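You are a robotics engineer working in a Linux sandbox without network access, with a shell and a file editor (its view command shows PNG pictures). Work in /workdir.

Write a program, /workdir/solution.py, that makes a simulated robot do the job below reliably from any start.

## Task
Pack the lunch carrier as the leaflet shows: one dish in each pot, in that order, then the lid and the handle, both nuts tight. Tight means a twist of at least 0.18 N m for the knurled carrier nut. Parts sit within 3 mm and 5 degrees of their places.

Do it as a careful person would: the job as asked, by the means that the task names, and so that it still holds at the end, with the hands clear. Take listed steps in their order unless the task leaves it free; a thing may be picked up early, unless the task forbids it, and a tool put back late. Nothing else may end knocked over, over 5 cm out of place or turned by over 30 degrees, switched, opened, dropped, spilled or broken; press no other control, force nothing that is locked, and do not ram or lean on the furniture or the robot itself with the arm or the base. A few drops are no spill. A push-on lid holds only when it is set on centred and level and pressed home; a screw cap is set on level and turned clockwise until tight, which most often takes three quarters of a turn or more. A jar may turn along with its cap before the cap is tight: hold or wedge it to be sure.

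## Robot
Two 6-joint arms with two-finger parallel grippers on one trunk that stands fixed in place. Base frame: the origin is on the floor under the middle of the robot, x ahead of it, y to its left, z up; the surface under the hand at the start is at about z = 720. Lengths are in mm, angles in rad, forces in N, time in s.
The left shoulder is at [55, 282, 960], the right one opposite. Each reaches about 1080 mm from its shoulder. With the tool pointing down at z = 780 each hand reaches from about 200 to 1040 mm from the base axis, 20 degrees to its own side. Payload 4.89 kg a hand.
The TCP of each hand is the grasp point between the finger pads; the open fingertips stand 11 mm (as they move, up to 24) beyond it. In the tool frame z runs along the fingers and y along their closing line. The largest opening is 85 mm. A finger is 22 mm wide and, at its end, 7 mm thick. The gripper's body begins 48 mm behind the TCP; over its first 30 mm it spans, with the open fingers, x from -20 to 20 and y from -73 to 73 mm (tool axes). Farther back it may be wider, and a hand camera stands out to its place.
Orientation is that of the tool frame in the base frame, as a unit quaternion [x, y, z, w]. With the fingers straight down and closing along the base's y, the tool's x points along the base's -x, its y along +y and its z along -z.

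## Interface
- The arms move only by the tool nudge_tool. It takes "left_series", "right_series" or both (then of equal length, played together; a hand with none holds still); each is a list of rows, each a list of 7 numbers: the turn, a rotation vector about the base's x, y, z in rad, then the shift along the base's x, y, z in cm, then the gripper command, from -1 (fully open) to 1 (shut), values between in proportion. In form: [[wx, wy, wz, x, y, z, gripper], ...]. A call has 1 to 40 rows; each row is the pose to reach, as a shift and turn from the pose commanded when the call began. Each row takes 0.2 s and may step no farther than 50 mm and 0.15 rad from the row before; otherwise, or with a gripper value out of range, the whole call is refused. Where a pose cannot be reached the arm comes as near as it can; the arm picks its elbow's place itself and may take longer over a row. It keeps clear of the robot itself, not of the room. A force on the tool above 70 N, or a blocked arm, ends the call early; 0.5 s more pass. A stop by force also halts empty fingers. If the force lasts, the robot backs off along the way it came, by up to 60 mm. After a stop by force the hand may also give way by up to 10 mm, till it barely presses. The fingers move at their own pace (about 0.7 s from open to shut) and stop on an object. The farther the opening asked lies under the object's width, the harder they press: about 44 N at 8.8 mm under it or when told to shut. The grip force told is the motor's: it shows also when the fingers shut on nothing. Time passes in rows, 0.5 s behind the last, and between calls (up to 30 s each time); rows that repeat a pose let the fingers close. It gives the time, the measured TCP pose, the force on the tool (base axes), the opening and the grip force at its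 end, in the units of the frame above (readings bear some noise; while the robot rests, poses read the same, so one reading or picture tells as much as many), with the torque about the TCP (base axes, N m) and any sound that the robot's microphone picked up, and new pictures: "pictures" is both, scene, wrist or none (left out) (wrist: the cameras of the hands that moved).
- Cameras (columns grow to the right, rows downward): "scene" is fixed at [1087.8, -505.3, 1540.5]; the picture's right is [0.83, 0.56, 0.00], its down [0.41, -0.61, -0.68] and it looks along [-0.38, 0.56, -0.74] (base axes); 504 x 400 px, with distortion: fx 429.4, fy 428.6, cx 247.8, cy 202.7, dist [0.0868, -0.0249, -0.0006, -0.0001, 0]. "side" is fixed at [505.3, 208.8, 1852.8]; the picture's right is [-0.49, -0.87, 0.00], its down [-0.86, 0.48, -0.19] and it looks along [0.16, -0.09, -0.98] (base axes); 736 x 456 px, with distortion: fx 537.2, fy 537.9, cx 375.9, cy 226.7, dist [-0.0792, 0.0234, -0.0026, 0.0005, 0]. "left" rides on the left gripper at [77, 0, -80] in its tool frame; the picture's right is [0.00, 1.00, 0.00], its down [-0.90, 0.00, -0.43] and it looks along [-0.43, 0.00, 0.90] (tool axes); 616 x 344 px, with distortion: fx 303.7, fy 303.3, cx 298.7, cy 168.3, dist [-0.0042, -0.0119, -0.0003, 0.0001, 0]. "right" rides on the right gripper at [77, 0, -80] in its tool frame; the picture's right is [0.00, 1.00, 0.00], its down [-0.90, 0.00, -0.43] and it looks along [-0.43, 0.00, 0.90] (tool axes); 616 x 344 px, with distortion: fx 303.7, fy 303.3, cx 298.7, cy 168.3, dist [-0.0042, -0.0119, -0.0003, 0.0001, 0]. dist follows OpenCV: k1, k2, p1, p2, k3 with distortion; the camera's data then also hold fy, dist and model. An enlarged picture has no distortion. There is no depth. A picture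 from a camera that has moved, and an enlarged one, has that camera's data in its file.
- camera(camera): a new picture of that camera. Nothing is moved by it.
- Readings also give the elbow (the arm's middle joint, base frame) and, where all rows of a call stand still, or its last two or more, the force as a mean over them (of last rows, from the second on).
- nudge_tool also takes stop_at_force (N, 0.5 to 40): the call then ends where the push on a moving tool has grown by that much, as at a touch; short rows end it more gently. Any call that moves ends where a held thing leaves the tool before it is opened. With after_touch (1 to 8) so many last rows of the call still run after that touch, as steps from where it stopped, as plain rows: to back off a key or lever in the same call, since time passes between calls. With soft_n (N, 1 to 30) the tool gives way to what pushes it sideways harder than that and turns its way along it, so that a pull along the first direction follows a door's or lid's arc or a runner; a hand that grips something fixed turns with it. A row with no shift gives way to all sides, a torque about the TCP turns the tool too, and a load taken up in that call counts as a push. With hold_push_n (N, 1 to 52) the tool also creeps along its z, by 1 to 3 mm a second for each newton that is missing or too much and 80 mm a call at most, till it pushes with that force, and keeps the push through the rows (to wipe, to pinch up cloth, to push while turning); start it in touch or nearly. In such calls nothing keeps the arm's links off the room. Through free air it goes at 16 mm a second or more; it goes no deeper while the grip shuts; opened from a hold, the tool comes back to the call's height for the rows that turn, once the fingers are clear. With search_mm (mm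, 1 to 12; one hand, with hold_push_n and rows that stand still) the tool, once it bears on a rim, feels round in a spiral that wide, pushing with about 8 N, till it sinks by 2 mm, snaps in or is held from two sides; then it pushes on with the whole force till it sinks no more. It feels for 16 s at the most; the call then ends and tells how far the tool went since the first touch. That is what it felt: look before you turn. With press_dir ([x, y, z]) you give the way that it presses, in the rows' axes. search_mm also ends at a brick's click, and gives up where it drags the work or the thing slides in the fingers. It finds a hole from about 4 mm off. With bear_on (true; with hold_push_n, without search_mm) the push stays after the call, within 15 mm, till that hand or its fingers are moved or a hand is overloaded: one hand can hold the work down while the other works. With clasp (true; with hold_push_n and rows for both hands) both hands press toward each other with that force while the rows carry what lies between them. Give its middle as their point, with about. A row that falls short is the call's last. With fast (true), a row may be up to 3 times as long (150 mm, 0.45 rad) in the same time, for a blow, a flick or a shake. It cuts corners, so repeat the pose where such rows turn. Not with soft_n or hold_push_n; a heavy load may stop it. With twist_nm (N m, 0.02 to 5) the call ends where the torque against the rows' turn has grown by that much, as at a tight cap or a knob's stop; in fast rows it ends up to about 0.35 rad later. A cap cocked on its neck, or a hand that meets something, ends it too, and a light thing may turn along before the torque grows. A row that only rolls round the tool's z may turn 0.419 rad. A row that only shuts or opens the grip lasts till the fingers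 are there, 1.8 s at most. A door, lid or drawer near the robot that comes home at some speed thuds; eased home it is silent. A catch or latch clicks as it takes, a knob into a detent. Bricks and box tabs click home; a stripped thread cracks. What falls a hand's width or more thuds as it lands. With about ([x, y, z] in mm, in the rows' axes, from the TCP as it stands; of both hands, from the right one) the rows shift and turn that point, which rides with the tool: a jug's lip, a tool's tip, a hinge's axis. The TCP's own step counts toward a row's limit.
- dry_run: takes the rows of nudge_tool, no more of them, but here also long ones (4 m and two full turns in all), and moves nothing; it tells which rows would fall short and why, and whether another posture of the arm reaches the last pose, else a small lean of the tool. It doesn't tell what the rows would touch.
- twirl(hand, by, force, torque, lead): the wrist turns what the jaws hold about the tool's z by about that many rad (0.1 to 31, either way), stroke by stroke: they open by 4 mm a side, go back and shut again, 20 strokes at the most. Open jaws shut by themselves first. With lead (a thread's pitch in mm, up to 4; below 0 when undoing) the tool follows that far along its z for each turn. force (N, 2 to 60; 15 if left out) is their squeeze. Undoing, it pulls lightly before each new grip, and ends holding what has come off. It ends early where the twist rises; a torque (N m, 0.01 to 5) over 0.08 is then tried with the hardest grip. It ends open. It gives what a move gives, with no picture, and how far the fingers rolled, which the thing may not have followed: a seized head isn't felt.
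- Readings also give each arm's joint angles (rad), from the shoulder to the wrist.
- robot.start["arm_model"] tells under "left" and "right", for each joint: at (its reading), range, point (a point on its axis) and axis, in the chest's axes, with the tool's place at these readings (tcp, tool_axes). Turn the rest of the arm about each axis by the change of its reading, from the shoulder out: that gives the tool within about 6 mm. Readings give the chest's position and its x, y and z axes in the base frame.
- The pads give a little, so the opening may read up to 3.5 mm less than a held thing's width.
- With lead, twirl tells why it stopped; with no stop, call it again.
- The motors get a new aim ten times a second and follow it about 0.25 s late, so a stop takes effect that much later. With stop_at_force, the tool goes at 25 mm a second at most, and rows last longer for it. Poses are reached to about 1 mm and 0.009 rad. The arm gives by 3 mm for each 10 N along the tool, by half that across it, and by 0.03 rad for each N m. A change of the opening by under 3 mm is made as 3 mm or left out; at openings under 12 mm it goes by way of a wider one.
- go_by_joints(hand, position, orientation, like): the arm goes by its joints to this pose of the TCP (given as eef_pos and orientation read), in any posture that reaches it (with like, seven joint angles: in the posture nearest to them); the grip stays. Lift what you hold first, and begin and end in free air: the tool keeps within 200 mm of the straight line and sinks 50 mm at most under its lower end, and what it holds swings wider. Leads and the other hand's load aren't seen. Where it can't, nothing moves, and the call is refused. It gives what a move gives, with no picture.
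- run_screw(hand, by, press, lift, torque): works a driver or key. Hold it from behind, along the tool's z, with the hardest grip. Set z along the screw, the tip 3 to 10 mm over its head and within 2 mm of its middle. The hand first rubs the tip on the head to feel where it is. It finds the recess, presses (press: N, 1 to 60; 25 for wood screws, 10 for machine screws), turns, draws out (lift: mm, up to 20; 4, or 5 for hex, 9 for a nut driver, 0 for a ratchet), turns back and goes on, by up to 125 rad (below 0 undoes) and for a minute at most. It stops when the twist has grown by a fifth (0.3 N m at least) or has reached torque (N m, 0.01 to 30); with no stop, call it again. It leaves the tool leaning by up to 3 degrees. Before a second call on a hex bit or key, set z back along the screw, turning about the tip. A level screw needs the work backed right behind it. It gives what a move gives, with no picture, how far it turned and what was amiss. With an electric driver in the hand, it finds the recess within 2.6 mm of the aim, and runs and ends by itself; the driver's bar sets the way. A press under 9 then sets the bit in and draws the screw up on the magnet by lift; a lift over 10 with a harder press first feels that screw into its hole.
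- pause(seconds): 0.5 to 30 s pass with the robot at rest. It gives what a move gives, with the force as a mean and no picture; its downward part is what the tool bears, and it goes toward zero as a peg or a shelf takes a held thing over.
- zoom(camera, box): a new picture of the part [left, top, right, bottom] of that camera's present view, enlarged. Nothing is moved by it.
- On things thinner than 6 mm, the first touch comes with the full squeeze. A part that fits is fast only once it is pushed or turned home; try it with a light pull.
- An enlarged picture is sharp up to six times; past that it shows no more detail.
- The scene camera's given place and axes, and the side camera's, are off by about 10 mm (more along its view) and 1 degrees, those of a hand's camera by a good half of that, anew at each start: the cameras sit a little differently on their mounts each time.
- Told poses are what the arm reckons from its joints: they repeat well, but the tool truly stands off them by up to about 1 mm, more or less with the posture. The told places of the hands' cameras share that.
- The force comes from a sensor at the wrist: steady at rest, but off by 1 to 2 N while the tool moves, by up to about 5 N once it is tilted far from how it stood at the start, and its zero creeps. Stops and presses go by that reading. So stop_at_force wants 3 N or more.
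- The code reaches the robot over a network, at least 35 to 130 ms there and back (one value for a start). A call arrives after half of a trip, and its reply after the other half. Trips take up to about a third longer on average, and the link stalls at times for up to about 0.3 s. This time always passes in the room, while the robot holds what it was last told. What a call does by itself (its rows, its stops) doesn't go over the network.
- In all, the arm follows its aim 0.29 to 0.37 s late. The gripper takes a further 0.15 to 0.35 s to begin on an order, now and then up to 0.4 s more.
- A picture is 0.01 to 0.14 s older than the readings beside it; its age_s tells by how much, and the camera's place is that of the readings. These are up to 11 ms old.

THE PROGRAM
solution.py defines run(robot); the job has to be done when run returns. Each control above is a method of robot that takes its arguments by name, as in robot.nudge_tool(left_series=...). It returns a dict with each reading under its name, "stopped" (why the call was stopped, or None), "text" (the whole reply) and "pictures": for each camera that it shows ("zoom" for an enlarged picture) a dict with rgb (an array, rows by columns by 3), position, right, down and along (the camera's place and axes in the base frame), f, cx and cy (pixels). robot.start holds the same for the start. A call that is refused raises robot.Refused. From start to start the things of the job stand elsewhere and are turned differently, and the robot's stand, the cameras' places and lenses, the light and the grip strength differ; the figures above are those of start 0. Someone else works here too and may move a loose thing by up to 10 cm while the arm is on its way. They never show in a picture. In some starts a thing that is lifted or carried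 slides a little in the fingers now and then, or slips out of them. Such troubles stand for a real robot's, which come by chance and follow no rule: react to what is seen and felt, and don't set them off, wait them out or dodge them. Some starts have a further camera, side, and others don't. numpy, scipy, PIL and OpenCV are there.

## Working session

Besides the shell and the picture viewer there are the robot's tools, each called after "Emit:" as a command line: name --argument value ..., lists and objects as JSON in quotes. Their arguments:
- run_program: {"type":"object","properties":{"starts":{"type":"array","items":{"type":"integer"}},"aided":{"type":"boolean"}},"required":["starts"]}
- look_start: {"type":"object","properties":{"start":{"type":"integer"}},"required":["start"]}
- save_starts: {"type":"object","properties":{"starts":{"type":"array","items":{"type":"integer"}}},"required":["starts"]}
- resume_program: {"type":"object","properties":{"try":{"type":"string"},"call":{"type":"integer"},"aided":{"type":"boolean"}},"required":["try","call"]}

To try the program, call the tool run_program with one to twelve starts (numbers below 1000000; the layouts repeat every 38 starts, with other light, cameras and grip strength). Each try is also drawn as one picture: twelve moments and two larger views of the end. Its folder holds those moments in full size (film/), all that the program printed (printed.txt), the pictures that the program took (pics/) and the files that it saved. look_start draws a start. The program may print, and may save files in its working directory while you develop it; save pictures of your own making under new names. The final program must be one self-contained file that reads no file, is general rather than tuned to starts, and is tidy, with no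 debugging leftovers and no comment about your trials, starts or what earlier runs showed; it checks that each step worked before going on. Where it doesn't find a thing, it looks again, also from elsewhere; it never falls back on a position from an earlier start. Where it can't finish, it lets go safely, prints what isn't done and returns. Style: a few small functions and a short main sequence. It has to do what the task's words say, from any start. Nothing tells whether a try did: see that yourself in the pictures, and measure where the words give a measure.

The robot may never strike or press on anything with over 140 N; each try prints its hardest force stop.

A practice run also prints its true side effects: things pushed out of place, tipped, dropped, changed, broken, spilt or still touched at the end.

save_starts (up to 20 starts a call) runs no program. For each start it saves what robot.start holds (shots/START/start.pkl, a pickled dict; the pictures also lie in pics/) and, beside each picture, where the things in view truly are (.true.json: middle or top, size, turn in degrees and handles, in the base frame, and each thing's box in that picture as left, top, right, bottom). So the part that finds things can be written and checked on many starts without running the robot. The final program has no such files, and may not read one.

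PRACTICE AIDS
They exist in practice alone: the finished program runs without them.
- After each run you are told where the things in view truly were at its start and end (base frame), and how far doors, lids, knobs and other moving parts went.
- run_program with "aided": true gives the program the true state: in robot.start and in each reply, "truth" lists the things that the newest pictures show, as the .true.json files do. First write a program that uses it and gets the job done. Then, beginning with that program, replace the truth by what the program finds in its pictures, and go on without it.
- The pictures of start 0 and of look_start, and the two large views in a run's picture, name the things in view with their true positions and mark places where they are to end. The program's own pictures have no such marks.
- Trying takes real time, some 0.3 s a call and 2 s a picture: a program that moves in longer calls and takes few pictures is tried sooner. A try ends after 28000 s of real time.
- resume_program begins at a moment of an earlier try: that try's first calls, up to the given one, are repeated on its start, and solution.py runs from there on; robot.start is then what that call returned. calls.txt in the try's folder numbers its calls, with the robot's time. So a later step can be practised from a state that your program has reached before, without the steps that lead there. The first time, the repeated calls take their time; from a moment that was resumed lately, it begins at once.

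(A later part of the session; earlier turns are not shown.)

```bash
cd /workdir && wc -l src/*.py dev/*.py && cat src/a_shapes.py
```

```text
  274 src/a_shapes.py
  246 src/b_sight.py
  145 src/c_hand.py
  346 src/d_job.py
   14 src/f_main.py
   60 dev/base.py
   16 dev/build.py
   37 dev/c1.py
   25 dev/ex1.py
   41 dev/ex2.py
   35 dev/ex3.py
   43 dev/ex4.py
   41 dev/ex5.py
   15 dev/ex6.py
   19 dev/ex7.py
   44 dev/ex8.py
   30 dev/g1.py
   32 dev/g2.py
   44 dev/g3.py
   33 dev/lib.py
   26 dev/m1.py
   16 dev/sheet.py
   13 dev/t1.py
   16 dev/t2.py
   16 dev/t3.py
   18 dev/t4.py
   11 dev/t5.py
   19 dev/t6.py
  113 dev/vis0.py
   86 dev/wrap.py
 1874 total
"""Packs the lunch carrier: four pots with a dish in each, the lid, the handle and two nuts.

The parts are found by colour and measured by fitting their shapes to the edges in the hand
cameras' pictures. Lengths are in mm and angles in rad; a pose is a 4 x 4 matrix.
"""
import math
from dataclasses import dataclass
from functools import lru_cache
from itertools import islice

import cv2
import numpy as np
from numpy.linalg import inv, norm
from scipy.optimize import least_squares
from scipy.spatial.transform import Rotation

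X, Y, Z = np.eye(3)


class Trouble(Exception):
    """A step did not work, and may be tried again."""


class GiveUp(Exception):
    """The job cannot be finished."""


# ---------------------------------------------------------------- geometry

def pose(place=(0, 0, 0), turn=(0, 0, 0)):
    T = np.eye(4)
    T[:3, :3] = Rotation.from_rotvec(turn).as_matrix()
    T[:3, 3] = place
    return T


def turned(angle, axis=Z):
    return pose(turn=angle * axis)


def apply(T, points):
    return np.asarray(points, float) @ np.swapaxes(T[..., :3, :3], -1, -2) + (
        T[:3, 3] if T.ndim == 2 else T[:, None, :3, 3])


def unit(v):
    return v / np.maximum(norm(v, axis=-1, keepdims=True), 1e-9)


def rotvec(T):
    return Rotation.from_matrix(T[:3, :3]).as_rotvec()


def swing(a, b):
    """The shortest turn from direction a to direction b."""
    return unit(np.cross(a, b)) * math.acos(np.clip(a @ b, -1, 1))


def tilt(T):
    return math.acos(np.clip(T[2, 2], -1, 1))


def levelled(T):
    return pose(T[:3, 3], swing(T[:3, 2], Z)) @ pose(turn=rotvec(T))


def raised(T, height):
    return pose(height * Z) @ T


def distance(a, b):
    return norm(a[:3, 3] - b[:3, 3])


def around(count):
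    return (np.arange(count) - count // 2) * math.tau / count


def circle(radius, z, count=64):
    a = around(count)
    return np.column_stack([radius * np.cos(a), radius * np.sin(a), np.full(count, z)])


class Piece:
    """A convex body of revolution, given by its (radius, height) profile, perhaps with a bore.

    rings are the circles that show on its top. outline tells how far its outline can be trusted
    to show: the flanks of polished pieces mirror the table.
    """

    def __init__(self, profile, at=(0, 0, 0), axis=Z, bore=0, rings=(), outline=0):
        self.T = pose(at, swing(Z, unit(np.array(axis, float))))
        radii, heights = zip(*profile)
        self.tube = np.r_[inv(self.T).ravel(), bore or -1, max(radii), min(heights), max(heights)]
        self.skin = apply(self.T, np.vstack([circle(r, z) for r, z in profile]))
        self.rings = [apply(self.T, circle(r, z)) for r, z in rings]
        self.outline = outline


def rod(start, end, radius, **more):
    line = np.subtract(end, start)
    return Piece([(radius, 0), (radius, norm(line))], start, line, **more)


def tubes(pieces, T):
    """The pieces at pose T as plain tubes, one a row: base-to-tube matrix, radii and heights."""
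    rows = np.array([piece.tube for piece in pieces])
    rows[:, :16] = (rows[:, :16].reshape(-1, 4, 4) @ inv(T)).reshape(-1, 16)
    return rows


def blocked(solids, eye, points):
    """For each tube and point, whether the tube stands between the point and the eye."""
    frames, (bore, radius, low, high) = solids[:, :16].reshape(-1, 4, 4), solids[:, 16:].T[..., None]
    a = apply(frames, points)
    d = apply(frames, [eye]) - a + 1e-9
    first, last = np.clip(np.sort([(low + 0.3 - a[..., 2]) / d[..., 2],
                                   (high - 0.3 - a[..., 2]) / d[..., 2]], axis=0), 0, 1)
    aa, ad, dd = (p[..., 0] * q[..., 0] + p[..., 1] * q[..., 1] for p, q in ((a, a), (a, d), (d, d)))
    r0, r1, least = (np.sqrt(abs(aa + 2 * t * ad + t * t * dd))
                     for t in (first, last, np.clip(-ad / dd, first, last)))
    return (last > first) & (least < radius - 0.3) & (np.maximum(r0, r1) > bore + 0.3)


def clearance(solids, points):
    """The least distance from any of the points to any of the tubes."""
    frames, (bore, radius, low, high) = solids[:, :16].reshape(-1, 4, 4), solids[:, 16:].T[..., None]
    a = apply(frames, points)
    r, z = np.hypot(a[..., 0], a[..., 1]), a[..., 2]
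    return np.maximum(np.maximum(r - radius, bore - r), np.maximum(low - z, z - high)).min(initial=99)


# ---------------------------------------------------------------- the parts

BOARD = 730                     # about the height of what the parts stand on
DOWN = turned(math.pi, Y)       # fingers straight down, the camera on the robot's side
ROD_X, ROD_TOP = 68, 171.5      # the frame's rods; each part's x runs through its two ears
POT_SEAT, POT_STEP, POT_FLOOR, LID_SEAT, HANDLE_SEAT = 6, 34, 6, 142, 150
NUT_START, NUT_SEAT, NUT_PITCH = 160, 154, 1.0


def fingertip(width):
    """How far the fingertips stand beyond the TCP at this opening."""
    return 24 - 57.15 * (0.9948 - math.sqrt(1 - (width / 114.3 - 0.102) ** 2))


@dataclass
class Grip:
    width: float        # of what is between the fingers
    squeeze: float      # the opening to ask for
    wide: float         # the opening to come with
    loose: float        # the opening to let go with
    point: tuple        # where the pads meet the part
    bite: float         # how far the fingertips reach past that point
    ways: list          # turns of the whole grasp: (about the part's axis, of the hand, lean, its axis)

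    def poses(self):
        """The tool's poses in the part's frame."""
        return [turned(swivel) @ pose(self.point + 5 * abs(math.sin(lean)) * Z) @ turned(spin) @ turned(lean, axis)
                @ DOWN @ pose((self.bite - fingertip(self.width)) * Z) for swivel, spin, lean, axis in self.ways]


@dataclass(eq=False)
class Kind:
    name: str
    pieces: list        # its origin is the middle of its foot
    colour: tuple       # log red/green, log blue/green and log brightness, against the wood
    patch: tuple        # radius and height of the patch that has this colour
    grip: Grip
    spins: int          # in how many ways, turned about its axis, it may be taken and put down
    entry: float = None     # the height at which a rod enters it
    shading: float = 1      # how much brightness counts in its edges, beside colour

    def __post_init__(self):
        self.points = np.vstack([piece.skin[::4] for piece in self.pieces])
        self.middle = Z * self.points[:, 2].max() / 2
        self.radius = norm(self.points - self.middle, axis=1).max()
        self.eared = self.spins <= 2


def ears(radius, top, tab):
    return [piece for side in (1, -1) for piece in (
        Piece([(radius, top - 4), (radius, top)], side * ROD_X * X, bore=4, rings=[(radius, top), (4, top)]),
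        Piece([(6.5, top - 4), (6.5, top + 1)], side * tab * X))]


def leaning(most, swivels=(0,), spins=(0,), axis=Y):
    leans = sorted({side * lean for lean in (0, 0.1, 0.2, 0.3, 0.45, 0.6, 0.8, 1) for side in (1, -1) if lean <= most})
    return [(swivel, spin, lean, axis) for lean in leans for swivel in swivels for spin in spins]


def dish(name, pieces, colour, width, squeeze, height, bite):
    return Kind(name, pieces, colour, (width / 2 - 1, 20),
                Grip(width, squeeze, width + 16, width + 6, (0, 0, height), bite, leaning(1.0)), 24, shading=0.35)


FRAME = Kind('frame', [Piece([(58, 0), (58, 6)], rings=[(58, 6)])] + [piece for s in (1, -1) for piece in (
    rod((s * ROD_X, 0, 6), (s * ROD_X, 0, 150), 2.85, outline=1),
    Piece([(3.05, 150), (3.05, ROD_TOP - 1), (2.2, ROD_TOP)], s * ROD_X * X, outline=1),
    Piece([(11, 0), (11, 7)], s * 60 * X))], (-0.2, 0.32, 0.2), (58, 6),
    Grip(6, 0, 30, 30, (ROD_X, 0, 150), 8, leaning(0.6, around(2), around(4))), 1)
POT = Kind('pot', [Piece([(54.35, 34), (54.35, 38)], bore=50.8, rings=[(54.35, 36.5), (50.8, 36.5)]),
                   Piece([(53.5, 4), (53.5, 34)], bore=51), Piece([(49, 0), (49, 6)])] + ears(9.5, 30, 59),
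           (-0.18, 0.26, 0.25), (50, 20),
           Grip(5, 0, 30, 16, (0, 52.3, 28), 8, leaning(0.3, (0, 0.2, -0.2), around(2))), 2, entry=26)
LID = Kind('lid', [Piece([(55, 4), (55, 7)], rings=[(55, 6.7)]), Piece([(49, 0), (49, 4)]),
                   Piece([(11, 18), (11, 26.5), (9.5, 28)], outline=0.5), Piece([(7.5, 7), (7.5, 18)])]
           + ears(9.5, 8, 57), (-0.48, 0.84, -0.25), (55, 8),
           Grip(22, 0, 45, 36, (0, 0, 22), 9, leaning(0.45, spins=[math.pi / 2])), 2, entry=4)
HANDLE = Kind('handle', [Piece([(7, -31), (8.75, -20), (8.75, 20), (7, 31)], 52.5 * Z, X, outline=1)] + [
    piece for s in (1, -1) for piece in (rod((s * 35, 0, 15), (s * 35, 0, 52), 2.5),
                                         rod((s * 56, 0, 4), (s * 35, 0, 15), 2.5))] + ears(12, 4, 56),
              (0.5, 0.17, -0.43), (14, 55),
              Grip(17.5, 0, 36, 30, (0, 0, 52.5), 14, leaning(0.45, axis=X)), 2, entry=0)
NUT = Kind('nut', [Piece([(13.5, 6), (13.5, 16)], rings=[(3.3, 16), (13.5, 16)], outline=0.7),
                   Piece([(6, 0), (6, 6)], outline=0.7)], (0.08, -0.46, -0.3), (13.5, 12),
           Grip(27, 24, 42, 35, (0, 0, 11), 4, leaning(1.0)), 24, entry=0, shading=0.6)
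DISHES = [
    dish('corn cake', [Piece([(24, 0), (27.8, 5), (27.8, 15.3), (24, 20)], outline=1)],
         (-0.14, 0.05, 0.42), 56, 50.5, 11, 6),
    dish('pork patty', [Piece([(23, 0), (26.6, 4), (26.6, 18), (22, 22)], outline=1)],
         (0.17, 0.13, -0.35), 54, 51, 12, 6),
    dish('sauce tub', [Piece([(24.5, 16), (24.5, 22)], outline=1), Piece([(19, 0), (23, 16)], outline=1)],
         (-0.75, -0.13, -0.08), 49, 47.5, 18, 12),
    dish('flan', [Piece([(27, 19), (27, 20)], rings=[(27, 20), (24.1, 20)]), Piece([(21, 0), (25.5, 19)])],
         (0.15, -0.5, 0.03), 54, 49.5, 18, 12)]


class Part:
    """One thing: its pose is kept relative to what carries it, a hand or the frame, if any."""

    def __init__(self, kind):
        self.kind, self.on, self.local, self.home = kind, None, None, None

    @property
    def T(self):
        return self.local if self.on is None else self.on.T @ self.local

    @T.setter
    def T(self, T):
        self.local = T if self.on is None else inv(self.on.T) @ T

    def rest_on(self, carrier):
        T, self.on = self.T, carrier
        self.T = T

    @property
    def middle(self):
        return apply(self.T, self.kind.middle)

    @property
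    def points(self):
        return apply(self.T, self.kind.points)


def solids_of(parts):
    return np.vstack([np.empty((0, 20))] + [tubes(p.kind.pieces, p.T) for p in parts if p.local is not None])


@lru_cache(maxsize=None)
def gripper(width):
    """The gripper's pieces and points on their surfaces, in the tool frame."""
    tip, bars = fingertip(width), []
    for side in (1, -1):
        for half, out, back, radius in ((11, 4, 4, 4), (11, 5, 12, 5), (11, 6, 21, 6), (11, 7, 31, 7),
                                        (20, 14, 47, 13)):
            bars.append((np.array([-half, side * (width / 2 + out), tip - back]), 2 * half * X, radius))
        bars.append((np.array([-20, side * (width / 3 + 27), -58]), 40 * X, 18))
    bars += [(np.array([-57, 0, -98]), 157 * X, 25), (-132 * Z, 60 * Z, 38), (-260 * Z, 130 * Z, 46)]
    pieces = [rod(start, start + line, radius) for start, line, radius in bars]
    points = [apply(piece.T, circle(radius, z, max(8, radius)))
              for piece, (_, line, radius) in zip(pieces, bars)
              for z in np.linspace(0, norm(line), int(norm(line) / max(7, radius / 2)) + 1)]
    return pieces, np.vstack(points)
```

```bash
cd /workdir && cat src/b_sight.py src/c_hand.py
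```

```text
# ---------------------------------------------------------------- seeing

WORK_AREA, CELL = ((460, 1080), (-560, 700)), 3     # where parts are looked for, and how finely
GOOD_MATCH = 0.6


def camera_pose(picture):
    axes = Rotation.from_matrix(np.column_stack([picture[k] for k in ('right', 'down', 'along')]))
    return pose(picture['position'], axes.as_rotvec())


class View:
    """One undistorted picture of a hand camera, as log colour ratios and log brightness."""

    def __init__(self, picture, hand):
        red, green, blue = cv2.split(cv2.GaussianBlur(np.log(picture['rgb'].astype(np.float32) + 12), (0, 0), 1))
        self.colour = cv2.merge([red - green, blue - green, (red + green + blue) / 3])
        self.f, self.centre = picture['f'], np.array([picture['cx'], picture['cy']])
        self.hand, self.told = hand, camera_pose(picture)
        self.hidden_by = self.fingers = tubes(gripper(round(hand.width))[0][:12], hand.T)

    def behind(self, parts):
        """This view, minding what these parts hide."""
        self.hidden_by = np.vstack([self.fingers, solids_of(parts)])
        return self

    @property
    def eye(self):
        return self.told @ self.hand.mount

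    def pixels(self, seen):
        return seen[..., :2] / np.maximum(seen[..., 2:], 1) * self.f + self.centre

    def project(self, points):
        return self.pixels(apply(inv(self.eye), points))

    def contains(self, pixels):
        return np.all((pixels > 3) & (pixels < np.array(self.colour.shape[1::-1]) - 4), axis=-1)

    def sample(self, pixels):
        return cv2.remap(self.colour, pixels.astype(np.float32), None, cv2.INTER_LINEAR,
                         borderMode=cv2.BORDER_REPLICATE)


def contours(kind, M, view):
    """Points on the part's outlines and rings, each with its normal in the picture, weight and piece."""
    eye, found = inv(M)[:3, 3], [np.zeros((0, 7))]
    for index, piece in enumerate(kind.pieces):
        loops = [(ring, 1) for ring in piece.rings if unit(eye - ring[0]) @ piece.T[:3, 2] > 0.15]
        if piece.outline:
            hull = cv2.convexHull(view.pixels(apply(M, piece.skin)).astype(np.float32), returnPoints=False)
            loops.append((piece.skin[hull.ravel()], piece.outline))
        for loop, weight in loops:
            loop = np.vstack([loop, loop[:1]])
            steps = np.diff(view.pixels(apply(M, loop)), axis=0)
            arc = np.r_[0, np.cumsum(norm(steps, axis=1) + 1e-6)]
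            count = int(np.clip(arc[-1] / 8, 12, 64))
            at = (np.arange(count) + 0.5) * arc[-1] / count
            found.append(np.column_stack([np.interp(at, arc, column) for column in loop.T] + [
                unit(steps[np.searchsorted(arc, at) - 1]) @ [[0, -1], [1, 0]],
                np.full(count, weight), np.full(count, index)]))
    return np.vstack(found)


def trace(kind, T, view):
    """The part's edges that this view should show: points, pixels, normals and weights."""
    rows = contours(kind, inv(view.eye) @ T, view)
    points = apply(T, rows[:, :3])
    pixels = view.project(points)
    hidden = blocked(np.vstack([tubes(kind.pieces, T), view.hidden_by]), view.eye[:3, 3], points)
    hidden[rows[:, 6].astype(int), np.arange(len(rows))] = False
    keep = ~hidden.any(axis=0) & view.contains(pixels)
    return rows[keep, :3], pixels[keep], rows[keep, 3:5], rows[keep, 5]


def contrast(kind, step):
    return norm(step * np.float32([1.5, 1.5, kind.shading]), axis=-1)


def nearest_edges(kind, view, pixels, normals, reach):
    """For each point, the offset along its normal of a strong edge near it, and that edge's strength."""
    s = np.arange(-reach - 1, reach + 1.01, 0.5)
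    line = pixels[:, None] + s[:, None] * normals[:, None]
    profile = sum(view.sample(line + k * normals[:, None, ::-1] * [1, -1]) for k in (-2, 0, 2)) / 3
    slope, s = contrast(kind, profile[:, 2:] - profile[:, :-2]), s[2:-2]
    before, here, after = slope[:, :-2], slope[:, 1:-1], slope[:, 2:]
    peaks = np.where((here >= before) & (here > after), here, 0)
    best = np.arange(len(pixels)), np.argmax(np.sqrt(peaks) * np.exp(-(s / reach) ** 2), axis=1)
    bend = np.minimum((before - 2 * here + after)[best], -1e-9)
    return s[best[1]] + np.clip(0.25 * (before - after)[best] / bend, -0.5, 0.5), peaks[best]


def fit(kind, views, T, reaches=(9, 6, 5, 4, 3, 2), free=(1,) * 6, with_mount=False):
    """Moves T, and perhaps the camera's mount, till the part's edges lie on those in the views.

    free tells which turns and shifts of T, in the part's axes, are allowed.
    """
    for reach in reaches:
        stiffness = np.diag(np.where(np.r_[free, [with_mount] * 6], np.tile([40] * 3 + [0.03] * 3, 2), 1e12))
        pull = np.zeros(12)
        for view in views:
            points, pixels, normals, weights = trace(kind, T, view)
            if len(points) < 6:
                continue
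            offsets, strengths = nearest_edges(kind, view, pixels, normals, reach)
            M = inv(view.eye) @ T
            seen = apply(M, points)
            g = np.column_stack([normals, -np.sum(normals * seen[:, :2], 1) / seen[:, 2]]) * view.f / seen[:, 2:]
            h = g @ M[:3, :3]
            J = np.hstack([np.cross(points, h), h, -np.cross(seen, g), -g])
            weights = weights * np.minimum(strengths / 0.08, 1) / (1 + (offsets / (0.35 * reach)) ** 2)
            stiffness += J.T @ (J * weights[:, None])
            pull += J.T @ (weights * offsets)
        step = np.linalg.solve(stiffness, pull)
        T = T @ pose(step[3:6], step[:3])
        if with_mount:
            views[0].hand.mount = views[0].hand.mount @ pose(step[9:], step[6:9])
    return T


def match(kind, views, T):
    """The share of the part's edges that lie on an edge of the picture, in the worst view."""
    shares = []
    for view in views:
        _, pixels, normals, weights = trace(kind, T, view)
        if len(pixels) < 12:
            return 0
        offsets, strengths = nearest_edges(kind, view, pixels, normals, 4)
        shares.append(np.average(np.minimum(strengths / 0.04, 1) / (1 + (offsets / 1.6) ** 4), weights=weights))
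    return min(shares)


def best_shift(kind, T, view, reach):
    """The shift in pixels that lays the part's edges best on those of the picture."""
    _, pixels, normals, _ = trace(kind, T, view)
    if len(pixels) < 6:
        return np.zeros(2)
    some, s = slice(None, None, 1 + len(pixels) // 110), np.arange(-reach, reach + 1, 2.0)
    shifts = np.stack(np.meshgrid(s, s), axis=-1).reshape(-1, 1, 2)
    outer, inner = (view.sample(shifts + (pixels + k * normals)[some]) for k in (1.5, -1.5))
    return shifts[np.argmax(np.minimum(contrast(kind, outer - inner), 0.25).mean(axis=1)), 0]


def align(kind, views, T, reach=48, with_mount=False):
    """A coarse fit from farther off, by shifting only."""
    middle, mount = apply(T, kind.middle), views[0].hand.mount
    aims = [view.project(middle) + best_shift(kind, T, view, reach) for view in views]

    def misses(p):
        change = pose(p[3:6], p[6:] / 100) if with_mount else np.eye(4)
        return np.concatenate([view.pixels(apply(inv(view.eye @ change), middle + p[:3])) - aim
                               for view, aim in zip(views, aims)] + [p * np.repeat([0.2, 0.2, 2], 3)])

    p = least_squares(misses, np.zeros(9)).x
    if with_mount:
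        views[0].hand.mount = mount @ pose(p[3:6], p[6:] / 100)
    return pose(p[:3]) @ T


def best_spin(kind, views, T):
    """T turned about its own axis till the ears or rods lie on edges."""
    def evidence(spun):
        total = 0
        for view in views:
            _, pixels, normals, _ = trace(kind, spun, view)
            line = pixels[:, None] + np.array([-2.5, 2.5])[:, None] * normals[:, None]
            ends = view.sample(line) if len(line) else np.zeros((1, 2, 3))
            total += np.minimum(contrast(kind, ends[:, 1] - ends[:, 0]), 0.25).mean()
        return total
    return max((T @ turned(a / 2) for a in around(72)), key=evidence)


def postures(kind):
    """The ways in which the part may lie, the likeliest first."""
    if kind is HANDLE:
        return [turned(a / 2) for a in around(48)]
    tilts = {FRAME: [], NUT: [0.3, 0.7, 1.1, 1.57], DISHES[2]: [0.4, 0.9, 1.3]}.get(kind, [0.2, 0.45])
    return [np.eye(4)] + [turned(a) @ turned(lean, X) for lean in tilts for a in around(8)]


def nearest_spin(kind, T, wanted):
    """The pose that looks like T and is turned most like the wanted one."""
    M = inv(T) @ wanted
    angle = math.atan2(M[1, 0] - M[0, 1], M[0, 0] + M[1, 1])
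    return T @ turned(round(angle / math.pi) * math.pi if kind.eared else angle)


def settle(kind, views, T):
    """The final fit. What seems to stand nearly level is taken to stand level."""
    T = fit(kind, views, T, (4, 3, 2))
    if tilt(T) < (0.13 if kind in DISHES else 0.05):
        T = fit(kind, views, levelled(T), (4, 3, 2, 2), (0, 0, 1, 1, 1, 1))
    return T


def recognise(kind, views, guess):
    """The best pose of such a part near the guess, and how well it matches."""
    best = fit(kind, views, guess)
    score = match(kind, views, best)
    for posture in [pose(turn=rotvec(guess))] + postures(kind):
        if score > 0.85:
            break
        T = fit(kind, views, align(kind, views, pose(apply(guess, kind.middle)) @ posture @ pose(-kind.middle)))
        if kind.eared and kind is not HANDLE:
            T = fit(kind, views, best_spin(kind, views, T))
        share = match(kind, views, T)
        if share > score + 0.01:
            best, score = T, share
    return settle(kind, views, best), score


def table_map(view, height, area):
    """The picture laid flat on the plane at this height, and where it shows that plane."""
    grid = np.stack(np.meshgrid(*(np.arange(*span, CELL) for span in area), [height], indexing='ij'), axis=-1)[:, :, 0]
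    pixels = view.project(grid)
    hidden = blocked(view.fingers, view.eye[:3, 3], grid[::4, ::4].reshape(-1, 3)).any(axis=0)
    hidden = cv2.resize(hidden.reshape(grid[::4, ::4].shape[:2]).astype(np.float32), grid.shape[1::-1])
    return grid, view.sample(pixels), view.contains(pixels) & (hidden == 0)


def wood_colour(views):
    maps = [table_map(view, BOARD, ((600, 950), (-300, 450))) for view in views]
    colours = np.vstack([colour[shown] for _, colour, shown in maps])
    return np.median(colours[(colours[:, 0] > 0.05) & (colours[:, 1] < -0.1)], axis=0)


def likeness(kind, colours, view):
    spread = np.array([0.07, 0.1, 0.25]) + 0.2 * np.abs(kind.colour)
    return np.exp(-np.sum(((colours - view.hand.wood - kind.colour) / spread) ** 2, axis=-1) / 2)


def sightings(kind, views, foot):
    """Places where such a part's foot may be, by the colour and size of its patch, the best first."""
    radius, height = kind.patch
    r = norm(np.indices((61, 61)) - 30, axis=0) * CELL / radius
    disc, ring = (np.float32(mask / mask.sum()) for mask in (r < 0.85, (r > 1.2) & (r < 1.5)))
    best = 0
    for view in views:
        grid, colours, shown = table_map(view, foot + height, WORK_AREA)
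        best = np.maximum(best, cv2.filter2D(np.float32(likeness(kind, colours, view) * shown), -1, disc - ring))
    while best.max() > 0.04:
        near = norm(grid - grid[np.unravel_index(np.argmax(best), best.shape)], axis=-1) < kind.radius
        yield np.average(grid[near], axis=0, weights=np.maximum(best[near] - best.max() / 2, 0)) - height * Z
        best[near] = 0


# ---------------------------------------------------------------- the arms

SAFE_HEIGHT = BOARD + 255       # here the hand and its load clear everything
LONGEST, MOST_SPIN, MOST_LEAN = 810, 2.35, 1.2
FINEST = 0.42                   # mm a pixel: pictures are enlarged no further


def attitude(T):
    """The tool's lean from straight down, about x and y, and its spin about the vertical."""
    lean = swing(-Z, T[:3, 2])
    flat = pose(turn=-lean) @ T @ DOWN
    return np.r_[lean[:2], math.atan2(flat[1, 0], flat[0, 0])]


def tool(place, lean_x=0, lean_y=0, spin=0):
    return pose(place, (lean_x, lean_y, 0)) @ turned(spin) @ DOWN


def backed(T, length):
    return T @ pose(-length * Z)


class Hand:
    def __init__(self, robot, side):
        self.robot, self.side, self.out = robot, side, 1 if side == 'left' else -1
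        self.shoulder = np.add(robot.start['chest position'], robot.start['arm_model'][side]['point'][0])
        self.read(robot.start)
        self.opening = 85
        self.lens = robot.start['pictures'][side]
        self.camera = inv(self.T) @ camera_pose(self.lens)
        self.mount, self.wood = np.eye(4), None     # the camera's error in place, and its colour of wood

    def read(self, reply):
        place, turn, self.moment, self.width = (reply[f'{self.side}_{name}']
                                                for name in ('eef_pos', 'orientation', 'moment', 'grip_width'))
        self.T = pose(place, Rotation.from_quat(turn).as_rotvec())

    def wrist(self, T):
        """The wrist's three joints for this pose, from the tool to the forearm."""
        last = T[:3, 3] - 242 * T[:3, 2]
        x, y, _ = last - self.shoulder
        heading = math.atan2(y, x) + self.out * math.asin(134 / max(math.hypot(x, y), 134))
        across = np.array([-math.sin(heading), math.cos(heading), 0])
        middle = last - 100 * unit(np.cross(T[:3, 2], across))
        return np.array([last, middle, middle + self.out * 134 * across])

    def stretch(self, T):
        return norm(self.wrist(T)[2] - self.shoulder)

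    def strain(self, T):
        """How awkward this pose is. The wrist is kept in from the left, where the table meets a wall."""
        *lean, spin = attitude(T)
        stretch = self.stretch(T)
        if stretch > LONGEST or abs(spin) > MOST_SPIN or norm(lean) > MOST_LEAN:
            return math.inf
        return (max(stretch - 765, 0) + max(self.wrist(T)[0, 1] - 330, 0)) / 25 + 0.3 * abs(spin) + 1.5 * norm(lean)

    def eased(self, T):
        """The pose, leaning as much as it takes to be in reach."""
        axis = unit(np.cross(T[:3, 3] - self.shoulder, Z))
        leans = [pose(T[:3, 3], lean * axis) @ pose(turn=rotvec(T)) for lean in np.arange(0, 0.9, 0.03)]
        return next((U for U in leans if self.stretch(U) <= LONGEST), leans[-1])

    def play(self, steps, **guard):
        """Runs through these (pose, opening) steps in one call. Tells why it stopped, if it did."""
        rows = [np.r_[rotvec(T @ inv(self.T)), (T - self.T)[:3, 3] / 10,
                      np.clip(1 - (opening - 0.4) / 42.55, -1, 1)].tolist() for T, opening in steps]
        reply = self.robot.nudge_tool(**{self.side + '_series': rows}, **guard)
        self.read(reply)
        self.opening = steps[-1][1]
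        return reply['stopped']

    def grip(self, opening):
        if opening != self.opening:
            self.play([(self.T, opening)] * 2)

    def go(self, goal, step=40, touch=None):
        """Moves straight to the goal, by step mm a row. With touch, tells whether that force ended the move."""
        for _ in range(12):
            here, there = (np.r_[T[:3, 3], attitude(T)] for T in (self.T, goal))
            count = math.ceil(max(distance(self.T, goal) / step, norm((there - here)[3:]) / 0.14, 1))
            line = np.linspace(here, there, count + 1)[1:21]
            steps = [(tool(p[:3], *p[3:]), self.opening) for p in line]
            stopped = self.play(steps + steps[-1:], **({'stop_at_force': touch} if touch else {}))
            if stopped and 'left the tool' not in stopped:
                if touch:
                    return True
                raise Trouble(f'the {self.side} arm was stopped: {stopped}')
            if not stopped and count == len(line):
                break
        if distance(self.T, goal) > 6:
            raise Trouble(f'the {self.side} arm fell short')
        return False

    def aloft(self, T):
        return self.eased(raised(T, max(SAFE_HEIGHT - T[2, 3], 0)))

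    def travel(self, goal):
        """Goes up, across and down."""
        if norm((goal - self.T)[:2, 3]) > 40:
            for T in (self.T, goal):
                if T[2, 3] < SAFE_HEIGHT - 5:
                    self.go(self.aloft(T))
        self.go(goal)

    def park(self):
        home = tool((420, 330 * self.out, SAFE_HEIGHT + 65))
        if distance(self.T, home) > 10:
            self.travel(home)

    def look(self, points=None, margin=12):
        """A picture, enlarged about these points if any are given."""
        size = np.array(self.lens['rgb'].shape[1::-1])
        middle, share = size / 2, 1
        if points is not None:
            seen = apply(inv(self.T @ self.camera @ self.mount), points)
            scale = self.lens['f'] / np.maximum(seen[:, 2:], 20)
            pixels = seen[:, :2] * scale + (self.lens['cx'], self.lens['cy'])
            low, high = np.clip([pixels.min(axis=0) - margin * scale.mean(), pixels.max(axis=0) + margin * scale.mean()],
                                0, size)
            middle, share = (low + high) / 2, np.clip(max(*(high - low) / size, FINEST * scale.mean()), 1 / 6, 1)
        corner = np.clip(middle - share * size / 2, 0, size - share * size)
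        reply = self.robot.zoom(camera=self.side, box=np.r_[corner, corner + share * size].round(2).tolist())
        return View(reply['pictures']['zoom'], self)

    def calibrate(self, kind, foot):
        """Finds how the camera truly sits, from pictures of one part. Tells whether that worked."""
        low = foot + 215 * Z
        stations = [tool(low, spin=spin) for spin in (0, 2, -2)] + [tool(low + 185 * Z)]
        for spin, pitch in ((0, 0.5), (self.out * math.pi / 2, -0.3)):
            aimed = turned(spin) @ turned(pitch, Y) @ DOWN
            stations.append(pose(foot + kind.middle - apply(aimed @ self.camera, (430 - 150 * max(pitch, 0)) * Z)) @ aimed)
        self.travel(stations[0])
        views = []
        for station in stations:
            self.go(self.eased(station))
            views.append(self.look(foot + circle(78, 20), 25))
        T = fit(kind, views, align(kind, views, pose(foot), with_mount=True), with_mount=True)
        T = fit(kind, views, best_spin(kind, views[:3], T), (5, 4, 3, 2, 2), with_mount=True)
        if match(kind, views, T) < 0.7:
            self.mount = np.eye(4)
            return False
        return True
```

```bash
cd /workdir && cat src/d_job.py src/f_main.py
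```

```text
# ---------------------------------------------------------------- knowing where things are

SURVEY = {'left': (320, 110), 'right': (-440, -270, -90)}       # the y of each survey picture
STEREO = ((-50, -90), (-50, 90)), ((15, -45), (-125, 45))       # pairs of stations about a part


class Table:
    """The two hands and all the parts, with what is known of their places."""

    def __init__(self, robot):
        self.hands = [Hand(robot, side) for side in ('left', 'right')]
        self.frame, self.lid, self.handle = Part(FRAME), Part(LID), Part(HANDLE)
        self.pots, self.nuts = [Part(POT) for _ in DISHES], [Part(NUT), Part(NUT)]
        self.dishes = [Part(kind) for kind in DISHES]
        self.parts = [self.frame, *self.pots, self.lid, self.handle, *self.dishes[::-1], *self.nuts]
        self.flat_places = []

    def others(self, part):
        return [other for other in self.parts if other is not part and other.local is not None]

    def call_on(self, hand):
        """Gets the other hand out of this one's way."""
        for other in self.hands:
            if other is not hand:
                other.park()

    def survey(self, round):
        views = []
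        for hand in self.hands:
            self.call_on(hand)
            for y in SURVEY[hand.side]:
                hand.travel(hand.eased(tool((600 + 70 * round, y - 35 * round * hand.out, 1100), 0, 0.1 + 0.1 * round)))
                views.append(hand.look())
            if hand.wood is None:
                hand.wood = wood_colour([view for view in views if view.hand is hand])
        return views

    def calibrate(self, views):
        """Each hand's camera is checked on a pot or the lid, one that stands near the robot."""
        marks = [(kind, foot) for kind, count in ((POT, 5), (LID, 1))
                 for foot in islice(sightings(kind, views, BOARD), count) if foot[1] < 370]
        for hand in self.hands[::-1]:
            self.call_on(hand)
            marks.sort(key=lambda mark: norm(mark[1][:2] - (550, 250 * hand.out)))
            if not any(hand.calibrate(*mark) for mark in marks[:3]):
                raise Trouble(f'the {hand.side} camera could not be calibrated')

    def examine(self, part, hand=None, pairs=STEREO):
        """Measures the part from two sides, near where it is thought to be. Gives the views if it is there."""
        x, y, _ = part.middle
        hand = hand or min(self.hands, key=lambda hand: norm(hand.shoulder - part.middle))
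        self.call_on(hand)
        middle = np.array([min(x, 900), min(y, max(240, y - 130)), SAFE_HEIGHT + 45 * (part.points[:, 2].max() > 800)])
        excess = max(hand.stretch(tool(middle + (-50, -90 * hand.out, 0))) - LONGEST, 0)
        middle[:2] += min(excess, 60) * unit(hand.shoulder[:2] - middle[:2])
        for pair in pairs:
            views = []
            for station in sorted((tool(middle + (*step, 0)) for step in pair), key=lambda T: distance(T, hand.T)):
                hand.travel(hand.eased(station))
                views.append(hand.look(part.points, 22).behind(self.others(part)))
            T, score = recognise(part.kind, views, part.T)
            if score > GOOD_MATCH:
                part.T = nearest_spin(part.kind, T, part.T)
                return views
        return None

    def spot(self, part, views):
        """Examines the likeliest places in the survey till the part is found. The frame is told by its load."""
        load = [p for p in self.others(part) if p.on is part and p.kind in (POT, LID)]
        mark, rise = max([(p.kind, p.local[2, 3]) for p in load], key=lambda m: m[1], default=(part.kind, 0))
        taken = [p.middle[:2] for p in self.others(part) if p.on is not part]
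        free = (foot for foot in sightings(mark, views, BOARD + rise) if all(norm(foot[:2] - t) > 30 for t in taken))
        for foot in islice(free, 5):
            part.on, part.local = None, pose(foot - rise * Z)
            if self.examine(part, pairs=STEREO[:1]):
                return True
        part.local = None
        return False

    def find(self, parts, views=None):
        for round in range(3):
            views = views or self.survey(round)
            parts, views = [part for part in parts if not self.spot(part, views)], None
            if not parts:
                return
        raise GiveUp(f'the {parts[0].kind.name} is not to be found')

    def see(self, part, hand=None):
        """Measures the part anew. If it has gone it is looked for, and the step in hand starts over."""
        views = self.examine(part, hand)
        if not views:
            self.find([part])
            raise Trouble(f'the {part.kind.name} was not where it had been')
        return views

    def take_stock(self):
        views = self.survey(0)
        self.calibrate(views)
        self.find(self.parts, views)
        self.pots.sort(key=lambda pot: distance(pot.T, self.frame.T))
        self.nuts.sort(key=lambda nut: nut.T[1, 3])
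        self.flat_places = [part.T for part in (*self.pots, self.lid, self.handle) if tilt(part.T) < 0.01]


# ---------------------------------------------------------------- moving the parts

APPROACH, LIFT = 70, 40
PEEK = {LID: (-25, 0, 0), HANDLE: (0, 25, 0)}       # tool shifts that bring a rod into sight past the part
NUDGES = (0, 0), (0, 0), (0, 1.1), (0, -1.1), (1.1, 0), (-1.1, 0)


def awkwardness(hand, part, solids, T, grasp, opening, rise):
    """The cost of holding the part at T by this grasp and lifting it; infinite where that cannot be done."""
    at = T @ grasp
    strain = hand.strain(at)
    if strain == math.inf or max(hand.stretch(backed(at, APPROACH)), hand.stretch(raised(at, rise))) > LONGEST:
        return math.inf
    points, wrist = gripper(opening)[1], hand.wrist(at)
    heights = apply(at, points)[:, 2]
    floor = np.where(points[:, 2] > -30, apply(T, part.kind.points)[:, 2].min() + 1.5, BOARD + 12)
    if (heights < floor).any() or wrist[:, 2].min() < BOARD + 80:
        return math.inf
    swept = np.vstack([apply(backed(at, length), points) for length in (0, APPROACH / 2, APPROACH)])
    room = min(clearance(solids, swept[swept[:, 2] < SAFE_HEIGHT - 30]), clearance(solids, wrist) - 60)
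    return strain + 8 / room if room > 1 else math.inf


def plan(table, part, goals, rise, daring):
    """The best hand and grasp to bring the part to one of the goals: (hand, grasp, start, goal)."""
    kind, options = part.kind, []
    starts, ends = ([T @ turned(a) for T in poses for a in around(kind.spins)] for poses in ([part.T], goals))
    at_start, at_end = (solids_of([other for other in table.others(part) if other.on is not part
                                   and min(distance(other.T, T) for T in poses) < 380]) for poses in ([part.T], goals))

    def best(poses, solids, opening, lift):
        costs = [awkwardness(hand, part, solids, T, grasp, opening, lift) + daring * np.random.random() for T in poses]
        return min(costs), int(np.argmin(costs))

    for hand in table.hands:
        for grasp, (swivel, _, lean, _) in zip(kind.grip.poses(), kind.grip.ways):
            take, start = best(starts, at_start, kind.grip.wide, LIFT)
            leave, end = best(ends, at_end, kind.grip.loose, rise) if take < math.inf else (math.inf, 0)
            options.append((take + leave + 2 * abs(lean) + 3 * abs(math.sin(swivel)), hand, grasp, starts[start], ends[end]))
    cost, *choice = min(options, key=lambda option: option[0])
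    return choice if cost < math.inf else None


def pick(table, hand, part, grasp, start):
    kind, part.T = part.kind, start
    views = table.see(part, hand)
    if distance(part.T, start) > 8 or norm(rotvec(inv(start) @ part.T)) > 0.25:
        raise Trouble(f'the {kind.name} has shifted')
    hand.grip(kind.grip.wide)
    hand.travel(backed(part.T @ grasp, APPROACH))
    views.append(hand.look(part.points).behind(table.others(part)))
    T = settle(kind, views, part.T)
    if match(kind, views, T) < GOOD_MATCH - 0.1:
        raise Trouble(f'the {kind.name} has shifted')
    part.T = T
    hand.go(backed(T @ grasp, 32))
    if hand.go(T @ grasp, step=3, touch=4) and distance(hand.T, T @ grasp) > 3:
        raise Trouble(f'the fingers met something beside the {kind.name}')
    hand.grip(kind.grip.squeeze)
    part.rest_on(hand)
    part.home = T
    if abs(hand.width - kind.grip.width) > (3.5 if kind.eared else 7):
        raise Trouble(f'the fingers missed the {kind.name}')
    hand.go(raised(hand.T, 2 if kind is FRAME else LIFT), step=15)


def check_load(table, hand, part):
    """Measures how the part sits in the fingers and where the frame's rods stand, in one picture."""
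    frame, kind = table.frame, part.kind
    view = hand.look()
    free = (0, 0, 0, 1, 1, 1) if kind in DISHES else (1, 1, kind is not HANDLE, 1, 1, 1)
    T = fit(kind, [view], part.T, free=free)
    if match(kind, [view], T) < 0.8:
        T = max(T, fit(kind, [view], align(kind, [view], part.T, 24), free=free), key=lambda T: match(kind, [view], T))
    if match(kind, [view], T) < GOOD_MATCH - 0.1:
        raise Trouble(f'the {kind.name} has slipped')
    part.T = T
    view.behind(table.others(frame))
    T = fit(FRAME, [view], frame.T, (6, 4, 3, 2), (0, 0, 0, 1, 1, 0))
    if match(FRAME, [view], T) < GOOD_MATCH - 0.1:
        raise Trouble('the frame has shifted')
    frame.T = T


def hover_height(kind, seat):
    """How far above its seat a part is checked. Dishes pass between the rods."""
    return max(140 - seat[2, 3], 45) if kind in DISHES else ROD_TOP + 14 - seat[2, 3]


def insert(table, hand, part, seat):
    """Lowers the held part along the rods to its seat, a pose in the frame."""
    frame, kind, hover = table.frame, part.kind, hover_height(part.kind, seat)

    def aim(lift, nudge=(0, 0)):
        return frame.T @ pose((*nudge, lift)) @ seat @ inv(part.local)

    def lift():
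        return (inv(frame.T) @ part.T)[2, 3] - seat[2, 3]

    if kind in DISHES:
        free, stages = 36, [(6, 4), (0, 1.5)]
    else:
        meeting = ROD_TOP - seat[2, 3] - kind.entry
        free, stages = meeting + 4, [(meeting - 5, 1.2), (5, 5), (-1.5, 1.5)]
    for nudge in NUDGES:
        hand.travel(aim(hover) @ pose(PEEK.get(kind, (0, 0, 0))))
        check_load(table, hand, part)
        hand.go(aim(hover - 4, nudge))
        hand.go(aim(free, nudge), step=20)
        for height, step in stages:
            if hand.go(aim(height, nudge), step, touch=4):
                break
        if lift() < 2.5:
            return
        hand.go(raised(hand.T, hover - lift()), step=10)
    raise Trouble(f'the {kind.name} does not go home')


def set_down(hand, part, place):
    """Lowers the held part till it stands at this pose, or touches something."""
    goal = place @ inv(part.local)
    hand.travel(raised(goal, LIFT))
    if not hand.go(raised(goal, 8), step=4, touch=4):
        hand.go(raised(goal, -2), step=1.5, touch=3)


def release(hand, part, onto=None):
    hand.grip(part.kind.grip.loose)
    part.rest_on(onto)
    hand.go(raised(hand.T, 35), step=12)
    hand.go(hand.aloft(hand.T))
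    hand.grip(85)


def let_go(table):
    """Puts back what a hand still holds, and raises the hands."""
    for hand in table.hands:
        for part in table.parts:
            if part.on is hand:
                set_down(hand, part, part.home)
                release(hand, part)
        if hand.T[2, 3] < SAFE_HEIGHT - 5:
            hand.go(backed(hand.T, 25), step=10)
            hand.go(hand.aloft(hand.T))
        hand.grip(85)


def overreach(table, T):
    """By how much the rods of a frame at T are too far off for upright hands to turn the nuts."""
    rods = apply(T, [(side * ROD_X, 0, ROD_TOP + 25) for side in (1, -1)])
    return max(min(hand.stretch(tool(rod)) for hand in table.hands) for rod in rods) - LONGEST


def bring_frame_near(table, daring):
    """If the frame's rods are out of reach, slides it by one of them to the nearest free place in reach."""
    frame = table.frame
    if overreach(table, frame.T) < 0:
        return
    solids = solids_of([part for part in table.others(frame) if part.on is not frame])
    outline = np.vstack([frame.kind.points, circle(58, 30)])

    def way(x, y, turn):
        return [pose((share * x, share * y, 0)) @ levelled(frame.T) @ turned(share * turn) for share in (0.33, 0.67, 1)]

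    def cost(move):
        room = [clearance(solids, apply(T, outline)) for T in way(*move)]
        return (20 * max(overreach(table, way(*move)[-1]) + 8, 0) + norm(move[:2]) + 30 * abs(move[2])
                + 2 * max(45 - room[-1], 0) + 500 * (min(room) < 6))

    move = min(((x, y, turn) for x in range(-150, 1, 10) for y in range(-60, 61, 20) for turn in around(16) / 2), key=cost)
    choice = plan(table, frame, way(*move)[-1:], 0, daring)
    if not choice:
        raise Trouble('no way to grasp the frame')
    hand, grasp, start, _ = choice
    pick(table, hand, frame, grasp, start)
    for T in way(*move):
        hand.go(raised(T, 2) @ grasp, step=8)
    release(hand, frame)


def seated(table, part, seat):
    M = inv(table.frame.T @ seat) @ part.T
    loose = part.kind in DISHES
    return norm(M[:2, 3]) < (4.5 if loose else 3) and abs(M[2, 3]) < (5 if loose else 3) and tilt(M) < 0.14


def carry(table, part, seat, daring):
    """Brings the part to its seat or, if no grasp serves both ends, stands it upright in a better place."""
    bring_frame_near(table, daring)
    choice = plan(table, part, [table.frame.T @ seat], hover_height(part.kind, seat), daring)
    if choice:
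        hand, grasp, start, end = choice
        seat = inv(table.frame.T) @ end
        table.see(table.frame, hand)
        pick(table, hand, part, grasp, start)
        insert(table, hand, part, seat)
        release(hand, part, table.frame)
        return hand
    solids = solids_of(table.others(part))
    places = [pose(T[:3, 3]) for T in table.flat_places
              if clearance(solids, apply(pose(T[:3, 3]), part.kind.points)) > 20]
    places.sort(key=lambda T: max(hand.stretch(T @ DOWN) for hand in table.hands))
    choice = plan(table, part, places[:3], LIFT, daring)
    if not choice:
        raise Trouble(f'no way to grasp the {part.kind.name}')
    hand, grasp, start, end = choice
    pick(table, hand, part, grasp, start)
    set_down(hand, part, end)
    release(hand, part)
    return hand


def pack(table, part, seat):
    """Works at the part till it is seen in its seat."""
    hand, troubles = None, 0
    for attempt in range(9):
        try:
            if attempt:
                table.see(table.frame, hand)
                table.see(part, hand)
            if seated(table, part, seat):
                return part.rest_on(table.frame)
            hand = carry(table, part, seat, 0.7 * troubles)
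        except Trouble as trouble:
            print(f'Trying again: {trouble}.')
            hand, troubles = None, troubles + 1
            let_go(table)
    raise GiveUp(f'the {part.kind.name} could not be put in its place')


def packing_list(table):
    """The leaflet's order: each part with its seat in the frame."""
    for level, (pot, food) in enumerate(zip(table.pots, table.dishes)):
        yield pot, pose((POT_SEAT + level * POT_STEP) * Z)
        yield food, pose((POT_SEAT + level * POT_STEP + POT_FLOOR) * Z)
    yield table.lid, pose(LID_SEAT * Z)
    yield table.handle, pose(HANDLE_SEAT * Z)
    left = math.copysign(1, table.frame.T[1, 0])
    for nut, side in zip(table.nuts, (-left, left)):
        yield nut, pose((side * ROD_X, 0, NUT_START))


def run(robot):
    table = Table(robot)
    try:
        table.take_stock()
        for part, seat in packing_list(table):
            pack(table, part, seat)
        print('The carrier is packed.')
    except (GiveUp, Trouble, robot.Refused) as reason:
        print(f'The job is not done: {reason}.')
    let_go(table)
    for hand in table.hands:
        hand.park()
```

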